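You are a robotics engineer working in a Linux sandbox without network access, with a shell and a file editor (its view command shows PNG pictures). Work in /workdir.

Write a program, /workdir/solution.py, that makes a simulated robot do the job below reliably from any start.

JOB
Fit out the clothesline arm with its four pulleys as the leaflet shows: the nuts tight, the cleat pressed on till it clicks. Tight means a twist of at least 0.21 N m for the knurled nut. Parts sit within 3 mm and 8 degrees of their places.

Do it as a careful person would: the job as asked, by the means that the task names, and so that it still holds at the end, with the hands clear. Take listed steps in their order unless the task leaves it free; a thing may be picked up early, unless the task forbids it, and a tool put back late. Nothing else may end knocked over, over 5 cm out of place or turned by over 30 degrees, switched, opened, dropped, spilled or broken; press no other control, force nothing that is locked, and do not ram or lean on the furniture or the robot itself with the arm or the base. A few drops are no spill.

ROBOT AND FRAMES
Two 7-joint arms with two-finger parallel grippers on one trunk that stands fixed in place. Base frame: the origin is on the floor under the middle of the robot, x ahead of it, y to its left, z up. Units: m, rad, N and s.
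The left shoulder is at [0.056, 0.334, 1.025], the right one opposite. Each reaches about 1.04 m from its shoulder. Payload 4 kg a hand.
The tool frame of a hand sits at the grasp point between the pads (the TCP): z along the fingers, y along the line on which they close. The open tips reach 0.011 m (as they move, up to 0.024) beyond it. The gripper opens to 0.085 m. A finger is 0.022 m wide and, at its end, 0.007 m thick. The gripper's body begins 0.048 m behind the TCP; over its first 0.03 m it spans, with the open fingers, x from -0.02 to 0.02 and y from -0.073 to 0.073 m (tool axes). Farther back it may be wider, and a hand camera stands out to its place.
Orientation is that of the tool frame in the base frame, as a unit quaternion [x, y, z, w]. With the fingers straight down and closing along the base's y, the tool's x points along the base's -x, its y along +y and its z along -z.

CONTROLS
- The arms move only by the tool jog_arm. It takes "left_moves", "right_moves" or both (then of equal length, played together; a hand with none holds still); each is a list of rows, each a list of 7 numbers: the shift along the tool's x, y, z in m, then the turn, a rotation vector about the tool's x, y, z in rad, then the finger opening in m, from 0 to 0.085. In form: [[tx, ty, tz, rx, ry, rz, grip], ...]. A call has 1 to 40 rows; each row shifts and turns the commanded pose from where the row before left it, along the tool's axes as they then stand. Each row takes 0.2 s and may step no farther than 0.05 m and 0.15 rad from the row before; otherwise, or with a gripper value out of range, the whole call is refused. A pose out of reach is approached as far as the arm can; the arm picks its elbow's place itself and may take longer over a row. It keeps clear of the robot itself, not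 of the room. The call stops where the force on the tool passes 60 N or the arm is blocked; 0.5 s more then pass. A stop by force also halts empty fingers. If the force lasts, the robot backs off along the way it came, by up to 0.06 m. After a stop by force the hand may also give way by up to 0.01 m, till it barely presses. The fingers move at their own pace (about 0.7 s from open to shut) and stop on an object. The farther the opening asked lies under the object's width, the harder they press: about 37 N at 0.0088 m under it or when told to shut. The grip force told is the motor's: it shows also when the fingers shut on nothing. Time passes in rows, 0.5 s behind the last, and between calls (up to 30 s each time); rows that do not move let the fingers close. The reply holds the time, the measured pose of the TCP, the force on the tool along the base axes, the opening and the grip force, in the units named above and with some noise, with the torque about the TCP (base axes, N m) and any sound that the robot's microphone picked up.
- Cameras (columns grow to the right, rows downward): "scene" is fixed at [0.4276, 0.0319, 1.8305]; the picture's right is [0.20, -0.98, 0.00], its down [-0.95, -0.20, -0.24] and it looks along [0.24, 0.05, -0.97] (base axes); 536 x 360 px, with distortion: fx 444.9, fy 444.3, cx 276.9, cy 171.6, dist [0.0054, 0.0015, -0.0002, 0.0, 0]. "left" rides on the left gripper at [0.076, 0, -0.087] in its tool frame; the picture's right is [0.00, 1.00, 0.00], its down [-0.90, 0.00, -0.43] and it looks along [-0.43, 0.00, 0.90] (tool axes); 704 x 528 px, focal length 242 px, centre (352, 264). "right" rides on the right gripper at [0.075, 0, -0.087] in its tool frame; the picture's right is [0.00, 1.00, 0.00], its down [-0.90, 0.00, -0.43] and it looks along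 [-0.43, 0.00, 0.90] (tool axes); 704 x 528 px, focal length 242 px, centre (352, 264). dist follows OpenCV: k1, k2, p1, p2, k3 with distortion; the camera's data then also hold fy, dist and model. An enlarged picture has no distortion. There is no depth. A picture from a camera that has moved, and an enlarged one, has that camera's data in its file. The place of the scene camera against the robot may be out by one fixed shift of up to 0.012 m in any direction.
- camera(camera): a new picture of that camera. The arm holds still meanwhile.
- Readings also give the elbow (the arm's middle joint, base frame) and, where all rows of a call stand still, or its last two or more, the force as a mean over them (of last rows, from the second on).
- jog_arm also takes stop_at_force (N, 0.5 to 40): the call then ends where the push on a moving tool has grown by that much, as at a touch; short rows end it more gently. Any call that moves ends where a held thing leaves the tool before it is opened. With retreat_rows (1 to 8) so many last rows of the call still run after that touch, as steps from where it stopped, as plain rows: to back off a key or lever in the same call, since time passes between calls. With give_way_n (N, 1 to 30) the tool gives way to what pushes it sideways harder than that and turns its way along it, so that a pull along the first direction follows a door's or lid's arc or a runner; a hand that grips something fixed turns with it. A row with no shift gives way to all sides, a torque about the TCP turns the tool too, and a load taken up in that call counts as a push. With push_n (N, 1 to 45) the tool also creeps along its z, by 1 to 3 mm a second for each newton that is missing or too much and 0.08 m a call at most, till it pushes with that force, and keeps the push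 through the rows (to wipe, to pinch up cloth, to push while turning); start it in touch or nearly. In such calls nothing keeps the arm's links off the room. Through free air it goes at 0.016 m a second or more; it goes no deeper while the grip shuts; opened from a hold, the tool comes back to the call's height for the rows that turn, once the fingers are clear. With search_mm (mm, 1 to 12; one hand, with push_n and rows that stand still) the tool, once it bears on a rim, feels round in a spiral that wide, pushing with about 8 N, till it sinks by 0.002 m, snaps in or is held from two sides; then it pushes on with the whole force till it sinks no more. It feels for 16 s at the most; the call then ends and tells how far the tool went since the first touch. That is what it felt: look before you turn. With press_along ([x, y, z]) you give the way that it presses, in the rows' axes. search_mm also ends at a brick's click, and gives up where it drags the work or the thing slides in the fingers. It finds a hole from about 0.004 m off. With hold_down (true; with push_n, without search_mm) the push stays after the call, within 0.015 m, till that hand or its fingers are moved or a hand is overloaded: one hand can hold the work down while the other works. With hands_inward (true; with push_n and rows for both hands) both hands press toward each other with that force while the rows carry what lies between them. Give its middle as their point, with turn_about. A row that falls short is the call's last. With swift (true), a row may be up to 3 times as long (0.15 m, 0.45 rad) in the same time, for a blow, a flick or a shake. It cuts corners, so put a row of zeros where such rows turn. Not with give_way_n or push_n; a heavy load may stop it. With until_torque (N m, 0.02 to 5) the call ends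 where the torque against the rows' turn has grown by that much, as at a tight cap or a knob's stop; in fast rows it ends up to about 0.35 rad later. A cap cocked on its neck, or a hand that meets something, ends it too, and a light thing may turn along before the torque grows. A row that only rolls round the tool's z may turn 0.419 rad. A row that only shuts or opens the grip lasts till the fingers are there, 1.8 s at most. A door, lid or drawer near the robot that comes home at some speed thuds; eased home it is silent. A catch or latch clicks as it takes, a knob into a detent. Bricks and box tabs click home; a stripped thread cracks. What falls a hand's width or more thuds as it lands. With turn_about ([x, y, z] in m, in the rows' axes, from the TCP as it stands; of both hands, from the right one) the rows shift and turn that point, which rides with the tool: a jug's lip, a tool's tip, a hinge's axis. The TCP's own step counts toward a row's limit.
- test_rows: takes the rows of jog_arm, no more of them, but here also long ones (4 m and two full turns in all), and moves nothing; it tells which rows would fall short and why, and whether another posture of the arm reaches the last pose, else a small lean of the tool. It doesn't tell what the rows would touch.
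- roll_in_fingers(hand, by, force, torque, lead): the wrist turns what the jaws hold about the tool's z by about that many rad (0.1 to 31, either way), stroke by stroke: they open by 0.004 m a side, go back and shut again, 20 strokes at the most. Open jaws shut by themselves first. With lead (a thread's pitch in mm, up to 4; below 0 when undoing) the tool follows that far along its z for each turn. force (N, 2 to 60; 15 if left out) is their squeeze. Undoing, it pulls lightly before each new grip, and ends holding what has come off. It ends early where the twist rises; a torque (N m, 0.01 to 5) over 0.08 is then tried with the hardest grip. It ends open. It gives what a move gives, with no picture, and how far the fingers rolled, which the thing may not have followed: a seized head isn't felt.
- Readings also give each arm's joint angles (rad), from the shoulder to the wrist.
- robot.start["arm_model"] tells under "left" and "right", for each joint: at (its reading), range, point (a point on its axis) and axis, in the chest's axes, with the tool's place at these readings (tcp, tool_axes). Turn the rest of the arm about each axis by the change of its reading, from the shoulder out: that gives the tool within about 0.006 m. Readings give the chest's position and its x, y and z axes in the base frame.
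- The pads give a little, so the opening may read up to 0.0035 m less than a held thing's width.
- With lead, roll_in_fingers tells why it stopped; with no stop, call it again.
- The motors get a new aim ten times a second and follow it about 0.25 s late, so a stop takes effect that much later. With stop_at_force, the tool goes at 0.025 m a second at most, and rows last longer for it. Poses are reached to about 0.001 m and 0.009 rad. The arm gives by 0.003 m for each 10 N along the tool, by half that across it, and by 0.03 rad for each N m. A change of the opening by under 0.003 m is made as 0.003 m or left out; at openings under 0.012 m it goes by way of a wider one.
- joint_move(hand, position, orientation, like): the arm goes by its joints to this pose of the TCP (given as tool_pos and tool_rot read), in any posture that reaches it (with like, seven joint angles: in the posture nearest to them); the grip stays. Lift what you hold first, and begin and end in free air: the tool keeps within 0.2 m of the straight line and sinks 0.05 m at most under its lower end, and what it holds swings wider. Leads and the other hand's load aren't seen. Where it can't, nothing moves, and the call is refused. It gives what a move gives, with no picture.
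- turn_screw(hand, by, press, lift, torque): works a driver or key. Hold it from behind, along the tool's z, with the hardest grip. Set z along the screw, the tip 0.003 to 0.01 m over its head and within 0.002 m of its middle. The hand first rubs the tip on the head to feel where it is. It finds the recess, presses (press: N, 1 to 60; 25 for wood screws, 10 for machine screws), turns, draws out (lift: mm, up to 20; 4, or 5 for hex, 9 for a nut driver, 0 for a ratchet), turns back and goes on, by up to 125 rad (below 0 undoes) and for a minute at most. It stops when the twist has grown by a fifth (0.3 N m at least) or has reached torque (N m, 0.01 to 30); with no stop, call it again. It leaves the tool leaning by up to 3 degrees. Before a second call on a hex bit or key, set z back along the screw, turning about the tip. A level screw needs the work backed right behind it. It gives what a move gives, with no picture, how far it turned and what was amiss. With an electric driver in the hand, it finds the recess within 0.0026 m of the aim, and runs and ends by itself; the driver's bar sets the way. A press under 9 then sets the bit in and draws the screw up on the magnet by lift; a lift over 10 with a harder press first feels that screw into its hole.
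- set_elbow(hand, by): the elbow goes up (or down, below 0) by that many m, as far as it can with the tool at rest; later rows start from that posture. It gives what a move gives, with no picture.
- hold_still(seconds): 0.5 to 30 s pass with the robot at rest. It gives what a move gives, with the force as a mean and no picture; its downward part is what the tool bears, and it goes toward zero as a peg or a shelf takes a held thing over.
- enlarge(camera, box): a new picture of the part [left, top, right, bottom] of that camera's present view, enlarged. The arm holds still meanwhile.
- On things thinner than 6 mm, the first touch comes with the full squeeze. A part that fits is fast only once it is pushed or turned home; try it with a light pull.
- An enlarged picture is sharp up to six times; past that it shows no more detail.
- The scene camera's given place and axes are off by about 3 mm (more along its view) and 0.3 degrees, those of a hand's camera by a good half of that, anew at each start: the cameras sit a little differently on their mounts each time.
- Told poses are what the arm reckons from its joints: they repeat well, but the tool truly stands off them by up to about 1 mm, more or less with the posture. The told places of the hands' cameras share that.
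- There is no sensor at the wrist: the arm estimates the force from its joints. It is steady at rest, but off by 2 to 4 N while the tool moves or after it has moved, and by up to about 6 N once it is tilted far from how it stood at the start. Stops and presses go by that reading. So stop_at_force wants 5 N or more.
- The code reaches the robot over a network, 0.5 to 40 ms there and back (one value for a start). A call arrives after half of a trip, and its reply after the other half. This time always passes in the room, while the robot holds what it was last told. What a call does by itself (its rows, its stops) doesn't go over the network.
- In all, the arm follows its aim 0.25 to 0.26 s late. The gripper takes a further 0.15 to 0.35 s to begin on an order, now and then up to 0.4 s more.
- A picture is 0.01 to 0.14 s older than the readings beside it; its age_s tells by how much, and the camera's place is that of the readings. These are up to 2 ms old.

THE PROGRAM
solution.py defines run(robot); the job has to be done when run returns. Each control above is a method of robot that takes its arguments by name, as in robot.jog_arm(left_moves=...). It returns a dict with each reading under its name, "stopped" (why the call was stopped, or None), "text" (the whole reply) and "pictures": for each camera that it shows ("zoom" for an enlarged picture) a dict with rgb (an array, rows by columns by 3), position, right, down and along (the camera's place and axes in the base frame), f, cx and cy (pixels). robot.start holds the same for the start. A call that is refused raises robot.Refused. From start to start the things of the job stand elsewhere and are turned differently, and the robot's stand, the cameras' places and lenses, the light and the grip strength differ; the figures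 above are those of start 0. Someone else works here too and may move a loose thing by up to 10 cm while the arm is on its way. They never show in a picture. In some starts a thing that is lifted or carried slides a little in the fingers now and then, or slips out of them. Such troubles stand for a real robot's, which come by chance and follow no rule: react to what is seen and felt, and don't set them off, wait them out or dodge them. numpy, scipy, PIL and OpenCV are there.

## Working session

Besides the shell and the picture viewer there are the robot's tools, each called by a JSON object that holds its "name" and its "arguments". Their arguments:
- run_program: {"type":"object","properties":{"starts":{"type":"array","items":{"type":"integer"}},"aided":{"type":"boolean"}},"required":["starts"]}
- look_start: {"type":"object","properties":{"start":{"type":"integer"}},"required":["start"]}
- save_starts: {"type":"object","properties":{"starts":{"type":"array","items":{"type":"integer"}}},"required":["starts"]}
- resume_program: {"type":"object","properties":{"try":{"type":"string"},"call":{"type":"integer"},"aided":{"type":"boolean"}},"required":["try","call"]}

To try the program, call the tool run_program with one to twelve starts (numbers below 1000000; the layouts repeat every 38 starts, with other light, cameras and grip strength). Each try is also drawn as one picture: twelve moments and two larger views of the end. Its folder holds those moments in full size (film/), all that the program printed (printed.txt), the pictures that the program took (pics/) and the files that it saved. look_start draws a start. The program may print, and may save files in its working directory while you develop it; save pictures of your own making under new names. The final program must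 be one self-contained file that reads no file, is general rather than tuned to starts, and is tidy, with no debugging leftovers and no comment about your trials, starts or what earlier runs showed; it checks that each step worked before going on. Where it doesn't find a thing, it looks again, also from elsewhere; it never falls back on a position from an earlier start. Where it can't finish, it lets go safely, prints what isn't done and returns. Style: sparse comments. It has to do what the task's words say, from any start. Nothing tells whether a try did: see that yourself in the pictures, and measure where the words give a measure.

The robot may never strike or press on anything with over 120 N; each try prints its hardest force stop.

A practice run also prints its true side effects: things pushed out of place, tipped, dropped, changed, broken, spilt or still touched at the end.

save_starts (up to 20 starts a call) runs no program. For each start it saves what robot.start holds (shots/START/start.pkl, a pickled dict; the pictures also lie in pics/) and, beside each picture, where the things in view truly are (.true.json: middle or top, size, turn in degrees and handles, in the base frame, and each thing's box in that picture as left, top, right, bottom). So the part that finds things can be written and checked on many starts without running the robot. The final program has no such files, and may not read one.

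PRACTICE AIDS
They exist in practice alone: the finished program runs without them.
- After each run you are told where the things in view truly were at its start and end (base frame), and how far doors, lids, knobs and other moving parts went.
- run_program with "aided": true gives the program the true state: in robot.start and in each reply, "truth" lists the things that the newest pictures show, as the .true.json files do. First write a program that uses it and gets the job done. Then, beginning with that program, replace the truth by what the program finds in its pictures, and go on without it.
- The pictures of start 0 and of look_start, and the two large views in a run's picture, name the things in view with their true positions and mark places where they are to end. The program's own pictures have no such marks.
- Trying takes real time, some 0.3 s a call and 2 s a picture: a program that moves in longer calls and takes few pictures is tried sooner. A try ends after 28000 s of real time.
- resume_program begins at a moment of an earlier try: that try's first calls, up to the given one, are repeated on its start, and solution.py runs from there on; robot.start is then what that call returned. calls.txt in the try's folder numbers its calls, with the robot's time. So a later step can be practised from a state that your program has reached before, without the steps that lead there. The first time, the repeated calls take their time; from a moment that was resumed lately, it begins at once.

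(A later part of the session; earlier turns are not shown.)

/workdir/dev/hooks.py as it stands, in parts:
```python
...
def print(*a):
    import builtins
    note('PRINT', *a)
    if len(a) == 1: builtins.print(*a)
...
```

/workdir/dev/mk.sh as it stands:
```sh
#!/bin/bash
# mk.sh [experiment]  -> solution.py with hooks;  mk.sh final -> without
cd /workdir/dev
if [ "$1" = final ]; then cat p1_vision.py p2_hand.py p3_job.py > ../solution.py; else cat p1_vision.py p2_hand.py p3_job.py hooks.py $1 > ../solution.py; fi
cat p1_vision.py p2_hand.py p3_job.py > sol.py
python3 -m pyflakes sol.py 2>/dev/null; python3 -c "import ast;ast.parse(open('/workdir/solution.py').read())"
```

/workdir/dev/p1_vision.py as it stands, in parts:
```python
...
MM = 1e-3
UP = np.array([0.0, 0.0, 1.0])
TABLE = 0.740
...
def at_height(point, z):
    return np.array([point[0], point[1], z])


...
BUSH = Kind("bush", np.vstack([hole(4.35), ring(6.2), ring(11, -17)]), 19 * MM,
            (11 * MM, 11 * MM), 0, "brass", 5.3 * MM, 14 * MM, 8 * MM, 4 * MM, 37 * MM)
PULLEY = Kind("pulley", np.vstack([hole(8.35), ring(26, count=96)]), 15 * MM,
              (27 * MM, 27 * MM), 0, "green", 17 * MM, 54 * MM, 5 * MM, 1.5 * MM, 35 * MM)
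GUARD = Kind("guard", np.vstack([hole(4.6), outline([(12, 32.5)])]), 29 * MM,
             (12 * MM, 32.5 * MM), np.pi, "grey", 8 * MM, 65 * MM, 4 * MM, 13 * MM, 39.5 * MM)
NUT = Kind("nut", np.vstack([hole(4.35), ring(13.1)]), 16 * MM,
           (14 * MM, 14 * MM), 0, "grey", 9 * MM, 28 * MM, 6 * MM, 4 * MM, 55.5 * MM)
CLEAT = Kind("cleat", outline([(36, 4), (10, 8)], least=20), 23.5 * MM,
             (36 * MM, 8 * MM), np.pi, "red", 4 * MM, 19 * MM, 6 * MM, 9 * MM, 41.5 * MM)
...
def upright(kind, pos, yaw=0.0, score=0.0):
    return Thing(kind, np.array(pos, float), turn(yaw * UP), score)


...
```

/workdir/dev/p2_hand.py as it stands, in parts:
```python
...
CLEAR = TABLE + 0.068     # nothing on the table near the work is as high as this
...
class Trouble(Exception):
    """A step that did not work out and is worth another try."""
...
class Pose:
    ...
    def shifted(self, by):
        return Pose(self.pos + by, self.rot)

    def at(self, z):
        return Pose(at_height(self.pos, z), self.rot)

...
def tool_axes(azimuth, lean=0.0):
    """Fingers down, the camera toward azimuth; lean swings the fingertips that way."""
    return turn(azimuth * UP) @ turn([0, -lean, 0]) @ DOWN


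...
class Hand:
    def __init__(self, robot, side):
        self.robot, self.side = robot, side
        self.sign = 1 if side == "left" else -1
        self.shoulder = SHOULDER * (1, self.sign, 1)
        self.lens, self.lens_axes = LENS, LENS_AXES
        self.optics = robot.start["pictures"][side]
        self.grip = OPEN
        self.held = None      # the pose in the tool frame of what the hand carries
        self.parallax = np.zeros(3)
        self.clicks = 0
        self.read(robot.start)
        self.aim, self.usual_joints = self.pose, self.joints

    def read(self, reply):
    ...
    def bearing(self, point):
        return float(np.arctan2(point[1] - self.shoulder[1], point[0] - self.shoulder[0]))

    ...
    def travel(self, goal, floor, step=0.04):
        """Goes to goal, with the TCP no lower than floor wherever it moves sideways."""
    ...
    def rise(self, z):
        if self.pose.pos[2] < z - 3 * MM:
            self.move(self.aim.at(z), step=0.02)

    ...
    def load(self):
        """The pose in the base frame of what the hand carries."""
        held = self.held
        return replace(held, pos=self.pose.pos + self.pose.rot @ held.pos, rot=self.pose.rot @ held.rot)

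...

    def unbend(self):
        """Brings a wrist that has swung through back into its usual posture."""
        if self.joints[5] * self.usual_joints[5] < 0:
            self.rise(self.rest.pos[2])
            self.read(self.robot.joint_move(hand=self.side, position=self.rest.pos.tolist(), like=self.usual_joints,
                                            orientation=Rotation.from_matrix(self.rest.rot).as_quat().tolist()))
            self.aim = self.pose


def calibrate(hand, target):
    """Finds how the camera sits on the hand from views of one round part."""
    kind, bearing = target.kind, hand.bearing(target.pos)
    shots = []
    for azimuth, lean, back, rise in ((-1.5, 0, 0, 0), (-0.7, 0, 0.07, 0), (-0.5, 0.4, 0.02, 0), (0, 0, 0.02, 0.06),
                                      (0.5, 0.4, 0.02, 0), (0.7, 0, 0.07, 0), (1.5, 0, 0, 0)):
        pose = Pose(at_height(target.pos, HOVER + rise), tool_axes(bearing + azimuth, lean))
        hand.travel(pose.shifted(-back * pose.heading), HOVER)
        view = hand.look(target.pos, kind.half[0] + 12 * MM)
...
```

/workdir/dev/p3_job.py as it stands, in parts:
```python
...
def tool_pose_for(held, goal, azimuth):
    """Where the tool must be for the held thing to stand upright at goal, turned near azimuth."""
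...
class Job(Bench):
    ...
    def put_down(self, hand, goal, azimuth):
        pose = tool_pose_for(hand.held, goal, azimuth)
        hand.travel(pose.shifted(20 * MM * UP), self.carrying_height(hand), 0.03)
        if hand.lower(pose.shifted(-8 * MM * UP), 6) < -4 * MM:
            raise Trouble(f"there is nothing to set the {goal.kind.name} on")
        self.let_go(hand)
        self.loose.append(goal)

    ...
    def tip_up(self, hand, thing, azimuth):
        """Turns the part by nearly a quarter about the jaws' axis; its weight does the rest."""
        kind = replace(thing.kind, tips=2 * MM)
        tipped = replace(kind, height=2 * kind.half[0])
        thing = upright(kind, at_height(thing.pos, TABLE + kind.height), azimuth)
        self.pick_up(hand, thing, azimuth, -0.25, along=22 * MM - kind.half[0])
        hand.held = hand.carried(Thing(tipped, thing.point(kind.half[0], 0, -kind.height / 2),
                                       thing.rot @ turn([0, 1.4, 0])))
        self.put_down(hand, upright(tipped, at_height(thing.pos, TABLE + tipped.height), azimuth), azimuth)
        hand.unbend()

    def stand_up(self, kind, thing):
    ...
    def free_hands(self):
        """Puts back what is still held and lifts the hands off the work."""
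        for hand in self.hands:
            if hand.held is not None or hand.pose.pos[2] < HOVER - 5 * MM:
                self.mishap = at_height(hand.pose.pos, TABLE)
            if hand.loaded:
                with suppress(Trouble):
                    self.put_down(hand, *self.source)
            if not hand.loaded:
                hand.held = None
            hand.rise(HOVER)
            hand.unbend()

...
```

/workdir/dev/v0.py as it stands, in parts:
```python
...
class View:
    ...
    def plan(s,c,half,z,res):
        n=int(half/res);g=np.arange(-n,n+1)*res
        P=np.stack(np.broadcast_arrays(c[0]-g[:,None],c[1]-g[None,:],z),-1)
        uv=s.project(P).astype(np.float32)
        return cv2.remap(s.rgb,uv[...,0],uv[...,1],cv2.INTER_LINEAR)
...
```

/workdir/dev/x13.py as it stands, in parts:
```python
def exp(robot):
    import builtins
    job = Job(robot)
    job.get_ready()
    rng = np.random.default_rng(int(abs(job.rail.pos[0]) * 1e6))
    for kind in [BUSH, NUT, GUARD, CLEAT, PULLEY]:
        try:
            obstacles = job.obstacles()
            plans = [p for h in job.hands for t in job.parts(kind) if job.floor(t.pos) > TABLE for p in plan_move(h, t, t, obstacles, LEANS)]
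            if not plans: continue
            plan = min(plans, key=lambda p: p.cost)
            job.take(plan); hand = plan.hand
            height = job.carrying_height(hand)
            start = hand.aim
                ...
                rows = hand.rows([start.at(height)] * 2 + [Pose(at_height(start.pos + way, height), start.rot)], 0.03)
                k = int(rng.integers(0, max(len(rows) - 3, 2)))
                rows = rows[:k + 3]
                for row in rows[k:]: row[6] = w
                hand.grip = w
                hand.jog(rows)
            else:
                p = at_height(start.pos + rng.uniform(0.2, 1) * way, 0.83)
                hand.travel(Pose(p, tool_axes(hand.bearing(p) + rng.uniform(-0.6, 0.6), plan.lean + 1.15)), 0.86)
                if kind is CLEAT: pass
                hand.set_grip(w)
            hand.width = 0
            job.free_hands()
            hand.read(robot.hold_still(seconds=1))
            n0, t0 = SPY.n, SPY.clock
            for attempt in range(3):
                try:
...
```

```bash
cd /workdir; D=runs/030_start2; sed -n '70,82p;103,128p;152,176p;232,241p;308,330p;340,365p' $D/notes.txt | grep -v '^    @' | cut -c1-330
```

```text
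  held bush [ 0.46  0.   10.  ] [ 0. -0.  0.] s0.98 w13.6 par [ 0.04 -0.13 -0.  ]
  #55 jog_ l n15 t93.7 r106 p[573.3 197.1 830.2] w13.6 F[-0.4 -0.3 -0.3] T[-0.01 -0.06 -0.04] q6 -1.36 q7 -0.31   
  #56 jog_ l n1 t94.8 r108 p[573.2 197.2 829.9] w19.6 F[ 0.8 -0.8 -0.5] T[ 0.07  0.02 -0.08] q6 -1.37 q7 -0.31   
FREE_HANDS [56] 
  #57 jog_ l n1 t95.5 r108 p[573.  197.3 832.3] w19.6 F[ 0.3 -0.8 -1.5] T[ 0.   -0.31 -0.09] q6 -1.36 q7 -0.31   
  #58 jog_ l n8 t97.6 r110 p[573.1 197.4 979.9] w19.6 F[-1.4 -0.4 -0.6] T[-0.11 -0.2  -0.1 ] q6 -0.83 q7 -0.04   
  #59 join l n0 t104.1 r114 p[379.4 500.  980.4] w19.6 F[ 1.2 -1.6  1.6] T[0.36 0.14 0.11] q6 1.16 q7 0.92 {'position': [0.38, 0.5, 0.98], 'like': [-0.026, 0.237, -0.527, 1.555, 0.12, 1.381, 2.632], 'orientation': [1.0, 0.0, 0.0, 0.0]}  
  #60 hold r n0 t105.6 r116 p[ 380.8 -498.7  981.1] w85.2 F[-0.9 -0.2  0.3] T[ 0.   -0.24  0.17] q6 1.09 q7 0.33 {'seconds': 1}  
ROUND_UP [60] bush
LAY_OUT [74] right bush [537.5 169.9 765. ] yaw 48.1 tilt 0.0 s0.62 lean 0.05 cross False take 0.84 put 0.84 cost 0.3  0.6064933299167754
  #75 jog_ l n12 t143.4 r161 p[380.6 499.4 979.4] w19.6 F[ 1.9 -0.3  0.2] T[ 0.08  0.11 -0.07] q6 1.15 q7 0.90   
  #76 jog_ r n19 t147.7 r165 p[538.5 171.2 798.2] w29.6 F[0.6 0.4 1.8] T[-0.16 -0.02  0.09] q6 1.26 q7 -0.21   
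  #77 hold r n0 t148.7 r166 p[537.7 170.3 796.5] w29.6 F[-0.4  1.4 -0.4] T[-0.32 -0.07  0.13] q6 1.25 q7 -0.21 {'seconds': 0.5}  
  #78 jog_ r n6 t150.6 r167 p[537.4 170.4 766. ] w29.6 F[-0.2 -1.3 -0.8] T[0.11 0.08 0.17] q6 1.20 q7 -0.22 {'stop_at_force': 8}  
  #79 jog_ r n1 t151.7 r168 p[537.4 170.2 767.1] w20.0 F[-0.4 -1.3 -0.3] T[0.09 0.04 0.12] q6 1.20 q7 -0.22   
PUT_DOWN [79]  bush [549.   8. 761.] yaw 34.7 tilt 0.0 s0.00 0.6064933299167754
  #80 jog_ r n12 t154.6 r172 p[548.2   8.6 783.1] w20.0 F[ 0.7 -0.1  0.2] T[-0.03  0.03  0.19] q6 0.96 q7 -0.41   
  #81 jog_ r n14 t157.0 r176 p[549.5   8.5 767.4] w20.0 F[-0.5  0.   0.1] T[ 0.06 -0.08  0.29] q6 0.93 q7 -0.41 {'stop_at_force': 6} stopped in row 9 (right hand): the force on the tool changed by as much as was asked; the  
  #82 jog_ r n1 t158.9 r177 p[548.5   7.8 767.6] w26.8 F[-0.8  0.1 -0.7] T[-0.03 -0.11  0.24] q6 0.93 q7 -0.41   
  #83 jog_ r n4 t160.2 r178 p[548.9   8.  832.6] w26.8 F[ 0.4 -0.2 -0.6] T[ 0.02  0.04 -0.07] q6 1.05 q7 -0.37   
INSPECT [83] bush  0.035
  #84 jog_ r n16 t164.7 r182 p[ 381.6 -499.5  980.6] w26.8 F[-0.4  0.  -0.1] T[-0.02 -0.01  0.03] q6 1.10 q7 0.31   
  #85 jog_ l n12 t168.3 r184 p[510.5  76.7 869. ] w19.6 F[-0.9 -1.6  0.1] T[ 0.24 -0.14  0.06] q6 0.70 q7 0.71   
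  #87 jog_ l n2 t170.0 r187 p[471.5  17.4 868.6] w19.6 F[ 0.9 -0.8  1.2] T[0.1  0.11 0.05] q6 0.67 q7 0.54   
  shape 1 floor 740 [('y bush', [547, 6, 749], 130.0, 101)]
  -> bush [548.3   6.6 761. ] yaw 34.4 tilt 0.0 s0.57 [0.  0.  0.6]
TIP_UP [88]  bush [548.3   6.6 761. ] yaw 34.4 tilt 0.0 s0.57 0.5999999999999999
  #89 jog_ l n13 t174.7 r191 p[379.9 499.9 980.1] w19.6 F[-0.3 -1.4 -0.6] T[ 0.22 -0.1  -0.04] q6 1.15 q7 0.91   
  #90 jog_ r n16 t179.2 r194 p[558.8  12.7 793.6] w30.0 F[-1.  -0.3 -0.3] T[0.03 0.03 0.04] q6 1.54 q7 -0.21   
  #91 jog_ r n6 t180.9 r196 p[558.2  12.8 769.6] w30.0 F[-0.4 -0.7  0.4] T[0.04 0.04 0.14] q6 1.50 q7 -0.23 {'stop_at_force': 8}  
  #92 jog_ r n1 t182.7 r198 p[558.2  13.2 770.1] w13.2 F[-1.9 -2.1  5.5] T[-0.08  0.06  0.16] q6 1.51 q7 -0.23   
PUT_DOWN [92]  bush [548.3   6.6 760. ] yaw 34.4 tilt 0.0 s0.00 0.5999999999999999
  #93 jog_ r n18 t183.7 r199 p[557.6  14.1 809.1] w0.0 F[-0.2 -0.4  0.3] T[ 0.14 -0.08  0.02] q6 1.57 q7 -0.22  stopped in row 3 (right hand): the held thing left the tool; the commanded pose is now the 
TROUBLE put_down the right hand did not get there: stopped in row 3 (right hand): the held thing left the tool; the commanded pose is now the measured one
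FREE_HANDS [93] 
LAY_OUT [109] right bush [533.1  -9.  761. ] yaw 6.9 tilt 0.0 s0.63 lean 0.00 cross False take 0.12 put 0.12 cost 0.1  0.6967670825022039
  #110 jog_ l n12 t227.7 r263 p[379.8 500.3 979.5] w19.6 F[-1.7 -1.   0.7] T[ 0.1  -0.29 -0.21] q6 1.15 q7 0.90   
  #111 jog_ r n16 t231.5 r266 p[533.1  -8.2 792. ] w30.0 F[-1.   0.2 -0.4] T[-0.14 -0.17  0.08] q6 0.99 q7 -0.81   
  #112 jog_ r n6 t234.0 r268 p[532.9  -9.1 767. ] w30.0 F[-0.3 -0.1 -0.6] T[-0.09  0.02  0.21] q6 0.93 q7 -0.83 {'stop_at_force': 8}  
  #113 jog_ r n1 t235.3 r270 p[532.9  -8.9 767.7] w20.4 F[ 0.3 -0.4  1.9] T[-0.04 -0.05  0.05] q6 0.93 q7 -0.82   
PUT_DOWN [113]  bush [540.  71. 761.] yaw 39.9 tilt 0.0 s0.00 0.6967670825022039
  #114 jog_ r n11 t238.0 r274 p[538.2  71.8 787.7] w20.4 F[-0.3  0.7  0.6] T[-0.19 -0.12  0.06] q6 1.13 q7 -0.34   
  #115 jog_ r n14 t240.9 r279 p[538.7  71.6 767.8] w20.4 F[-0.3 -0.6  0.7] T[-0.04 -0.09  0.13] q6 1.09 q7 -0.34 {'stop_at_force': 6} stopped in row 11 (right hand): the force on the tool changed by as much as was asked; the 
  #116 jog_ r n1 t242.3 r280 p[538.7  71.6 767.8] w27.2 F[-0.1 -0.5  0.3] T[-0.04 -0.09  0.13] q6 1.09 q7 -0.34   
  #117 jog_ r n4 t243.6 r281 p[538.6  71.4 832.3] w27.2 F[-0.5 -0.3 -1.4] T[-0.07 -0.04  0.06] q6 1.21 q7 -0.31   
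INSPECT [117] bush  0.035
  #118 jog_ r n18 t247.7 r284 p[ 379.4 -500.   981.8] w27.2 F[ 0.4 -0.1 -0.5] T[-0.08  0.17  0.04] q6 1.10 q7 0.32   
  #119 jog_ l n10 t250.2 r287 p[494.2 133.7 867.5] w19.6 F[-0.1 -0.3  1.4] T[ 0.03 -0.08  0.02] q6 0.63 q7 0.74   
  #121 jog_ l n2 t251.2 r288 p[461.5  74.2 868.2] w19.6 F[-0.4 -0.4  1.8] T[-0.01 -0.02 -0.05] q6 0.62 q7 0.56   
  shape 1 floor 744 [('y bush', [538, 71, 748], -77.0, 102)]
  -> bush [539.3  70.3 765. ] yaw 41.3 tilt 0.0 s0.60 [0.   0.   0.72]
TIP_UP [122]  bush [539.3  70.3 765. ] yaw 41.3 tilt 0.0 s0.60 0.72
  #123 jog_ l n12 t254.9 r292 p[379.2 500.6 978. ] w19.6 F[-0.8 -2.8  0.2] T[ 0.42 -0.17  0.05] q6 1.15 q7 0.91   
  #124 hold r n0 t255.9 r293 p[ 379.6 -499.1  981.9] w27.2 F[-0.1  0.1 -1. ] T[ 0.05 -0.13  0.11] q6 1.10 q7 0.31 {'seconds': 0.5}  
  #125 jog_ r n17 t260.0 r296 p[547.8  78.6 791.6] w30.4 F[-1.1 -0.1 -0.9] T[-0.09 -0.22  0.18] q6 1.70 q7 -0.10   
  #126 jog_ r n5 t261.6 r297 p[548.9  78.4 768.2] w30.4 F[-0.1 -0.3  1.1] T[-0.06 -0.01  0.24] q6 1.65 q7 -0.11 {'stop_at_force': 8}  
  #127 jog_ r n1 t262.9 r299 p[549.3  78.4 768.7] w13.6 F[-0.8 -0.4  2.2] T[ 0.03 -0.2   0.18] q6 1.65 q7 -0.11   
PUT_DOWN [127]  bush [539.3  70.3 760. ] yaw 41.3 tilt 0.0 s0.00 0.72
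  #128 jog_ r n18 t264.4 r302 p[546.5  76.6 827.8] w0.0 F[-0.1 -0.3 -0.3] T[-0.05 -0.16  0.11] q6 1.49 q7 -0.20  stopped in row 6 (right hand): the held thing left the tool; the commanded pose is now the 
TROUBLE put_down the right hand did not get there: stopped in row 6 (right hand): the held thing left the tool; the commanded pose is now the measured one
TIP_UP [169]  bush [534.   28.3 765. ] yaw 41.3 tilt 0.0 s0.58 0.7200000000000002
  #170 jog_ l n13 t359.2 r417 p[379.1 500.2 981.1] w27.2 F[-0.3  1.  -0.5] T[-0.28 -0.2   0.02] q6 1.16 q7 0.89   
  #171 jog_ r n16 t363.0 r419 p[544.6  38.  794.2] w30.8 F[-0.9  0.1  1.5] T[-0.1  -0.19  0.1 ] q6 1.56 q7 -0.13   
  #172 hold r n0 t364.0 r420 p[543.8  36.8 792.8] w30.8 F[ 0.  -0.1  1. ] T[-0.03 -0.03  0.05] q6 1.55 q7 -0.13 {'seconds': 0.5}  
  #173 jog_ r n5 t366.3 r421 p[543.9  36.6 769. ] w30.8 F[0.1 0.3 1.2] T[-0.08 -0.04  0.19] q6 1.51 q7 -0.14 {'stop_at_force': 8}  
  #174 jog_ r n1 t367.6 r423 p[545.7  38.2 775. ] w0.0 F[1.8 2.6 7.6] T[-0.25  0.09  0.03] q6 1.51 q7 -0.14   
  #175 hold r n0 t368.6 r425 p[545.7  38.1 775. ] w0.0 F[1.7 2.4 7.6] T[-0.25  0.08  0.02] q6 1.51 q7 -0.14 {'seconds': 0.5}  
  #176 jog_ r n1 t370.3 r427 p[545.5  38.2 775.2] w24.0 F[0.6 1.  0.2] T[-0.23  0.07  0.03] q6 1.51 q7 -0.14   
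TROUBLE tip_up the bush was not gripped
FREE_HANDS [176] 
  #221 join l n0 t471.3 r531 p[379.9 500.4 979.9] w34.0 F[ 0.7 -0.2  1.2] T[ 0.04  0.07 -0.07] q6 1.16 q7 0.95 {'position': [0.38, 0.5, 0.98], 'like': [-0.026, 0.237, -0.527, 1.555, 0.12, 1.381, 2.632], 'orientation': [1.0, 0.0, 0.0, 0.0]}  
INSPECT [221] nut  0.035
  #222 jog_ r n11 t474.8 r534 p[398.6 -99.4 867.6] w34.0 F[-0.2 -0.2 -0.6] T[-0.01 -0.12  0.05] q6 0.40 q7 0.07   
  #224 jog_ r n2 t476.6 r536 p[ 434. -158.  868.] w34.0 F[-1.1  0.4 -1.3] T[-0.13 -0.25 -0.05] q6 0.41 q7 0.32   
  shape 1 floor 740 [('ed nut', [474, -89, 754], -136.0, 90)]
  -> nut [474.2 -89.1 768. ] yaw -47.2 tilt 0.0 s0.56 [ 0.    0.   -0.82]
TIP_UP [225]  nut [474.2 -89.1 768. ] yaw -47.2 tilt 0.0 s0.56 -0.8231853071795865
  #226 jog_ r n10 t479.8 r540 p[ 380.2 -500.3  979.6] w34.0 F[ 0.7 -0.1 -0.5] T[-0.2   0.03 -0.03] q6 1.09 q7 0.62   
  #227 jog_ l n17 t483.9 r543 p[ 484.6 -100.6  802.3] w40.0 F[ 2.6 -0.5  0.2] T[-0.01  0.4  -0.04] q6 1.60 q7 0.31   
  #228 hold r n0 t484.9 r543 p[ 380.4 -499.9  979.6] w34.0 F[-0.3  0.9  0. ] T[-0.36 -0.15  0.03] q6 1.09 q7 0.62 {'seconds': 0.5}  
  #229 jog_ l n7 t486.8 r544 p[ 484.6 -100.2  769.4] w40.0 F[ 1.  -0.5  0.5] T[0.07 0.14 0.04] q6 1.53 q7 0.32 {'stop_at_force': 8}  
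  #230 jog_ l n1 t487.9 r545 p[ 484.6 -100.2  769.3] w27.2 F[ 0.9 -0.5  0.4] T[0.05 0.15 0.04] q6 1.53 q7 0.32   
PUT_DOWN [230]  nut [474.2 -89.1 756. ] yaw -47.2 tilt 0.0 s0.00 -0.8231853071795865
  #231 jog_ l n17 t493.2 r552 p[465.7 -79.1 786. ] w27.2 F[-1.1 -1.2  0.4] T[0.05 0.1  0.12] q6 1.47 q7 2.44   
  #232 jog_ l n14 t496.0 r557 p[466.4 -78.9 766.6] w27.2 F[ 0.4 -0.7  0.6] T[ 0.07  0.12 -0.19] q6 1.46 q7 3.05 {'stop_at_force': 6} stopped in row 11 (left hand): the force on the tool changed by as much as was asked; the  
  #233 jog_ l n1 t497.8 r558 p[465.7 -79.3 766.7] w34.0 F[-0.3  0.2  1.1] T[ 0.03  0.1  -0.1 ] q6 1.46 q7 3.06   
  #234 jog_ l n4 t499.1 r560 p[464.9 -79.8 833.2] w34.0 F[-2.2 -1.  -0.3] T[-0.06 -0.23  0.14] q6 1.34 q7 2.83   
INSPECT [234] nut  0.035
  #235 jog_ l n17 t501.8 r561 p[447.6  43.9 881.1] w34.0 F[-0.1  1.   1.2] T[-0.24 -0.02 -0.22] q6 0.83 q7 3.06   ['left hand out of reach, approached as far as the arm can: row 6 (row 6: joint 4, 5, 7 at its end (1 is at the shoulder); short by 0.031 m and 0.07 rad)']
  #236 hold r n0 t502.8 r562 p[ 380.4 -499.9  979.6] w34.0 F[-0.1  0.3 -0.5] T[-0.19 -0.12  0.07] q6 1.09 q7 0.62 {'seconds': 0.5}  
TROUBLE inspect the left hand did not get there: out of reach
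FREE_HANDS [236] 
ROUND_UP [236] nut
STAND_UP [243] nut nut [472.6 -85.9 756. ] yaw 0.0 tilt 0.0 s0.73
TAKE [243] right guard [ 729. -214.  773.] yaw 88.0 tilt 0.0 s0.84 lean 0.00 cross False take 1.54 put 1.54 cost 0.7
  #244 jog_ r n9 t519.4 r579 p[ 726.1 -283.8  833.6] w73.2 F[ 0.4  0.1 -0.1] T[-0.23  0.02 -0.05] q6 1.31 q7 1.32   
  #246 jog_ r n3 t520.5 r580 p[ 729.2 -213.6  798.8] w73.2 F[-2.   0.2  2. ] T[-0.04 -0.46  0.02] q6 1.28 q7 1.19   
  #247 hold r n0 t521.6 r581 p[ 728.5 -214.1  797.6] w73.2 F[ 0.1 -0.2 -0.3] T[ 0.02 -0.1   0.18] q6 1.28 q7 1.19 {'seconds': 0.5}  
  #248 jog_ r n5 t523.1 r582 p[ 728.2 -214.4  774.6] w73.2 F[-0.4 -0.5 -0.7] T[-0.01 -0.16  0.14] q6 1.23 q7 1.19 {'stop_at_force': 8}  
  #249 jog_ r n1 t524.9 r585 p[ 728.2 -214.1  774.9] w65.2 F[-0.4 -0.5 -0.7] T[-0.02 -0.17  0.14] q6 1.23 q7 1.18   
NOTE_HOLD [249]
  held guard [0.2 0.  1.9] [ 0. -0.  0.] s0.95 w65.2 par [ 0.34 -0.26 -0.  ]
  #251 jog_ r n11 t527.8 r590 p[645.  -26.5 839. ] w70.4 F[-0.9 -0.1 -0.4] T[-0.22 -0.23  0.14] q6 1.29 q7 0.87   
FREE_HANDS [251] 
PRINT e_hands
    hand.unbend()
    ~~~~~~~~~~~^^
  File "solution.py", line 679, in unbend
    self.read(self.robot.joint_move(hand=self.side, position=self.rest.pos.tolist(), like=self.usual_joints,
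```

```bash
cd /workdir; D=runs/030_start2; sed -n '329,340p' $D/notes.txt | grep -v '^    @' | cut -c1-330; grep -E '^ *(231|232|235|237|238|239|240|241|242|243)\b' $D/calls.txt | cut -c1-200; python3 - <<'E'
import pickle,glob
s=pickle.load(open(sorted(glob.glob('shots/*/start.pkl'))[0],'rb'))
for side in ('left','right'):
    print(side,[ (round(j['range'][0],2),round(j['range'][1],2)) for j in s['arm_model'][side]['joints']] if 'joints' in s['arm_model'][side] else s['arm_model'][side])
E
```

```text
FREE_HANDS [236] 
ROUND_UP [236] nut
TAKE_STOCK [236] 
  #237 jog_ l n12 t507.0 r565 p[380.8 499.9 981.8] w34.0 F[ 2.2 -1.4  0.8] T[ 0.12  0.13 -0.11] q6 -1.35 q7 2.87   
  #238 jog_ r n7 t509.7 r566 p[ 449.7 -239.9 1049.3] w34.4 F[-0.2  0.2 -1.8] T[-0.14 -0.27  0.05] q6 0.90 q7 -0.37   
  stock [('tr', 633, 367, 85), ('tr', 657, -290, 80), ('gu', 729, -214, 83), ('gu', 718, -375, 81), ('gu', 725, -268, 81), ('gu', 722, -321, 80), ('nu', 645, -208, 80), ('nu', 474, -87, 75), ('cl', 581, -285, 72), ('nu', 639, -315, 70), ('nu', 569, -353, 65), ('cl', 568, -274, 59), ('pu', 618, 318, 82), ('pu', 704, 314, 81), ('b
INSPECT [239] nut  0.035
  #240 jog_ r n6 t514.7 r573 p[395.  -93.4 867.5] w34.0 F[-0.7  0.4 -0.6] T[-0.11 -0.3   0.08] q6 0.40 q7 -0.21   
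  #242 jog_ r n2 t516.4 r575 p[ 431.7 -152.9  867.4] w34.4 F[-0.2  0.  -1.7] T[-0.14 -0.23  0.11] q6 0.40 q7 0.04   
  shape 0 floor 740 [('ed nut', [473, -86, 748], -63.0, 0)]
  -> nut [472.6 -85.9 756. ] yaw 0.0 tilt 0.0 s0.73 [0. 0. 0.]
STAND_UP [243] nut nut [472.6 -85.9 756. ] yaw 0.0 tilt 0.0 s0.73
231 493.2 s jog_arm
232 496.0 s jog_arm
235 501.8 s jog_arm
237 507.0 s jog_arm
238 509.7 s jog_arm
239 509.7 s enlarge
240 514.7 s jog_arm
241 514.7 s enlarge
242 516.4 s jog_arm
243 516.4 s enlarge
left {'at': [-0.74473, 0.52604, -1.28299, 1.63101, 0.51313, 1.37532, 2.53649], 'range': [[-3.05433, 3.05433], [-2.19911, 2.19911], [-3.05433, 3.05433], [0.03491, 2.53073], [-3.05433, 3.05433], [-2.04204, 2.04204], [-3.05433, 3.05433]], 'point': [[0.06, 0.33, -0.1284], [0.0564, 0.334, 0.0], [0.1297, 0.4102, 0.1819], [0.2047, 0.4769, 0.3669], [0.3702, 0.3557, 0.3295], [0.4556, 0.2964, 0.3089], [0.4555, 0.2963, 0.1415]], 'axis': [[0.0, 0.0, -1.0], [-0.6778, 0.7352, 0.0], [0.3692, 0.3404, 0.8648], [0.4173, 0.7707, -0.4815], [0.8067, -0.5581, -0.1943], [0.569, 0.8224, 0.0001], [0.0001, 0.0001, -1.0]], 'slides': [False, False, False, False, False, False, False], 'tcp': [0.4555, 0.2963, -0.0006], 'tool_axes': [[-1.0, 0.0001, -0.0001], [0.0001, 1.0, 0.0001], [0.0001, 0.0001, -1.0]]}
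right {'at': [0.16266, 0.39794, -0.54734, 1.4207, 0.20682, 1.38038, 2.42758], 'range': [[-3.05433, 3.05433], [-2.19911, 2.19911], [-3.05433, 3.05433], [0.03491, 2.53073], [-3.05433, 3.05433], [-2.04204, 2.04204], [-3.05433, 3.05433]], 'point': [[0.06, -0.33, -0.1284], [0.0609, -0.3353, 0.0], [0.1423, -0.3284, 0.1939], [0.2189, -0.3103, 0.3892], [0.3696, -0.1714, 0.351], [0.4481, -0.1031, 0.331], [0.448, -0.103, 0.1635]], 'axis': [[0.0, 0.0, 1.0], [-0.1619, 0.9868, 0.0], [-0.3824, -0.0627, -0.9219], [-0.6117, 0.765, 0.2017], [-0.7419, -0.6432, 0.1893], [-0.655, 0.7556, 0.0], [0.0, -0.0001, 1.0]], 'slides': [False, False, False, False, False, False, False], 'tcp': [0.448, -0.103, 0.0215], 'tool_axes': [[-1.0, -0.0002, 0.0], [-0.0002, 1.0, 0.0001], [0.0, 0.0001, -1.0]]}
```

```bash
cd /workdir; for s in 0 4 5 8 12; do echo == $s; cat runs/030_start$s/printed.txt | cut -c1-200; done; grep -v '^    @' runs/030_start12/notes.txt | grep -E 'TROUBLE|LAY_OUT|TIP_UP|STAND_UP|ROUND_UP|shape|FREE|Refused|COMB|TRUTH|PRINT' | tail -48 | cut -c1-200
```

```text
== 0
 short
bush 56 99 88 s 4 [('y bush', [535, 21, 750], -77.0, 0)]
nut 112 118 11 s 4 [('ed nut', [645, -25, 748], -54.0, 0)]
guard 127 133 11 s 4 [(' guard', [743, -321, 758], -85.0, 0)]
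cleat 144 153 19 s 1 []
pulley 161 168 11 s 4 [('pulley', [685, 460, 751], -87.0, 0)]
== 4
bush the left hand did not get there: out of reach
nut 69 121 107 s 4 [('ed nut', [477, -105, 748], 41.0, 0)]
guard 130 182 115 s 4 [(' guard', [544, 2, 754], 33.0, 0)]
pulley 191 197 8 s 4 [('pulley', [666, 281, 757], -95.0, 13)]
== 5
bush 56 95 85 s 4 [('y bush', [501, 62, 750], 19.0, 0)]
 short
nut 105 121 33 s 3 []
guard 129 135 12 s 4 [(' guard', [728, -146, 758], -74.0, 0)]
cleat 145 201 135 s 1 []
pulley 210 216 10 s 4 [('pulley', [682, 370, 751], -92.0, 0)]
== 8
bush the left hand did not get there: out of reach
 short
nut 69 129 124 s 4 [('ed nut', [482, 81, 748], -156.0, 0)]
guard 139 145 11 s 4 [(' guard', [598, -110, 758], -106.0, 0)]
cleat 158 164 9 s 1 []
pulley 173 179 9 s 4 [('pulley', [534, 421, 751], -93.0, 0)]
== 12
bush the left hand did not get there: out of reach
 short
nut 68 102 63 s 4 [('ed nut', [516, -61, 748], -85.0, 0)]
guard 110 116 11 s 4 [(' guard', [665, -256, 758], -93.0, 0)]
  the cleat was not gripped
cleat 128 273 298 s 1 []
pulley 281 287 9 s 4 [('pulley', [592, 251, 751], -82.0, 0)]
STAND_UP [86] nut nut [ 578.7 -302.6  775. ] yaw 0.0 tilt 0.0 s0.46
LAY_OUT [89] right nut [ 578.7 -302.6  775. ] yaw 0.0 tilt 0.0 s0.46 lean 0.00 cross False take -0.81 put 0.55 cost 0.2  -0.7122428928872157
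  shape 0 floor 740 [('ed nut', [516, -61, 748], -85.0, 0)]
FREE_HANDS [109] 
ROUND_UP [110] guard
  shape 0 floor 744 [(' guard', [665, -256, 758], -93.0, 0)]
STAND_UP [116] guard guard [ 664.4 -256.4  773. ] yaw 85.9 tilt 0.0 s0.91
FREE_HANDS [124] 
ROUND_UP [128] cleat
  shape 1 floor 744 []
STAND_UP [134] cleat cleat [578.2 -48.2 763. ] yaw 0.0 tilt 0.0 s0.47
LAY_OUT [137] left cleat [578.2 -48.2 763. ] yaw 0.0 tilt 0.0 s0.47 lean 0.00 cross False take -0.00 put 0.00 cost 5.2  0.7558907916494274
TROUBLE lay_out the cleat was not gripped
FREE_HANDS [142] 
ROUND_UP [144] cleat
  shape 0 floor 740 []
STAND_UP [152] cleat cleat [550.1 -67.2 763.5] yaw 68.8 tilt 0.0 s0.42
COMB [155] cleat 
  shape 0 floor 740 []
  shape 0 floor 740 []
  shape 0 floor 759 []
  shape 0 floor 716 []
  shape 0 floor 716 []
  shape 0 floor 716 []
  shape 0 floor 716 []
  shape 0 floor 716 []
  shape 0 floor 716 []
  shape 0 floor 716 []
  shape 0 floor 716 []
  shape 0 floor 716 []
  shape 0 floor 716 []
  shape 0 floor 716 []
  shape 0 floor 716 []
  shape 0 floor 716 []
  shape 0 floor 716 []
  shape 0 floor 716 []
  shape 0 floor 716 []
  shape 0 floor 716 []
  shape 0 floor 716 []
  shape 0 floor 716 []
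STAND_UP [258] cleat cleat [553.3 -75.3 782.5] yaw 79.1 tilt 0.0 s0.50
LAY_OUT [260] right cleat [553.3 -75.3 782.5] yaw 79.1 tilt 0.0 s0.50 lean 0.30 cross False take 1.38 put 1.38 cost 7.4  0.8337665480925505
  shape 0 floor 740 []
FREE_HANDS [280] 
ROUND_UP [281] pulley
  shape 0 floor 749 [('pulley', [592, 251, 751], -82.0, 0)]
STAND_UP [287] pulley pulley [592.  250.9 764. ] yaw 0.0 tilt 0.0 s0.74
TRUTH [('ne arm', [619, 7, 770], 0), ('y bush', [521, 403, 753], 0), ('pulley', [679, 384, 751], 0), (' guard', [665, -256, 758], 0), ('y bush', [525, 349, 753], 0), ('pulley', [686, 284, 751], 0), ('
```

```bash
cd /workdir/dev; cat ed.py; python3 - <<'E'
import re
p=open('p2_hand.py').read()
old=p[p.index('    def unbend(self):'):p.index('def calibrate(')]
new='''    def swing_wrist(self, goal):
        """Goes to goal by the joints, if it can, so that the wrist bends straight through to its other side."""
        self.rise(goal.pos[2])
        like = [*self.joints[:5], -self.joints[5], self.joints[6]]
        with suppress(self.robot.Refused):
            self.read(self.robot.joint_move(hand=self.side, position=goal.pos.tolist(), like=like,
                                            orientation=Rotation.from_matrix(goal.rot).as_quat().tolist()))
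            self.aim = self.pose

    def unbend(self):
        if self.joints[5] < 0:
            self.swing_wrist(self.rest)


'''
p=p.replace(old,new).replace("self.aim, self.usual_joints = self.pose, self.joints","self.aim = self.pose")
open('p2_hand.py','w').write(p)
p=open('p3_job.py').read()
old='''        self.put_down(hand, upright(tipped, at_height(thing.pos, TABLE + tipped.height), azimuth), azimuth)
        hand.unbend()
'''
new='''        goal = upright(tipped, at_height(thing.pos, TABLE + tipped.height), azimuth)
        hand.swing_wrist(tool_pose_for(hand.held, goal, azimuth).at(CLEAR + 0.08))
        self.put_down(hand, goal, azimuth)
        hand.unbend()
'''
assert old in p
p=p.replace(old,new)
old='''        pose = tool_pose_for(hand.held, goal, azimuth)
        hand.travel(pose.shifted(20 * MM * UP)'''
new='''        if not hand.loaded:
            raise Trouble(f"the {goal.kind.name} has slipped out of the fingers")
        pose = tool_pose_for(hand.held, goal, azimuth)
        hand.travel(pose.shifted(20 * MM * UP)'''
assert old in p
p=p.replace(old,new)
open('p3_job.py','w').write(p)
x=open('x13.py').read()
x=x.replace("for kind in [BUSH, NUT, GUARD, CLEAT, PULLEY]:","for kind in [BUSH, NUT, GUARD]:")
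x=x.replace("hand.travel(Pose(p, tool_axes(hand.bearing(p) + rng.uniform(-0.6, 0.6), plan.lean + 1.15)), 0.86)","q = Pose(p, tool_axes(hand.bearing(p) + rng.uniform(-0.3, 0.3), plan.lean + 1.15)); hand.swing_wrist(q.at(0.89)); hand.travel(q, 0.86)")
open('x13.py','w').write(x)
E
./mk.sh x13.py
```

```text
def rep(s, a, b):
    assert s.count(a) == 1, (s.count(a), a)
    return s.replace(a, b)
def between(s, a, b, new):
    i = s.index(a); j = s.index(b, i)
    return s[:i] + new + s[j:]
```

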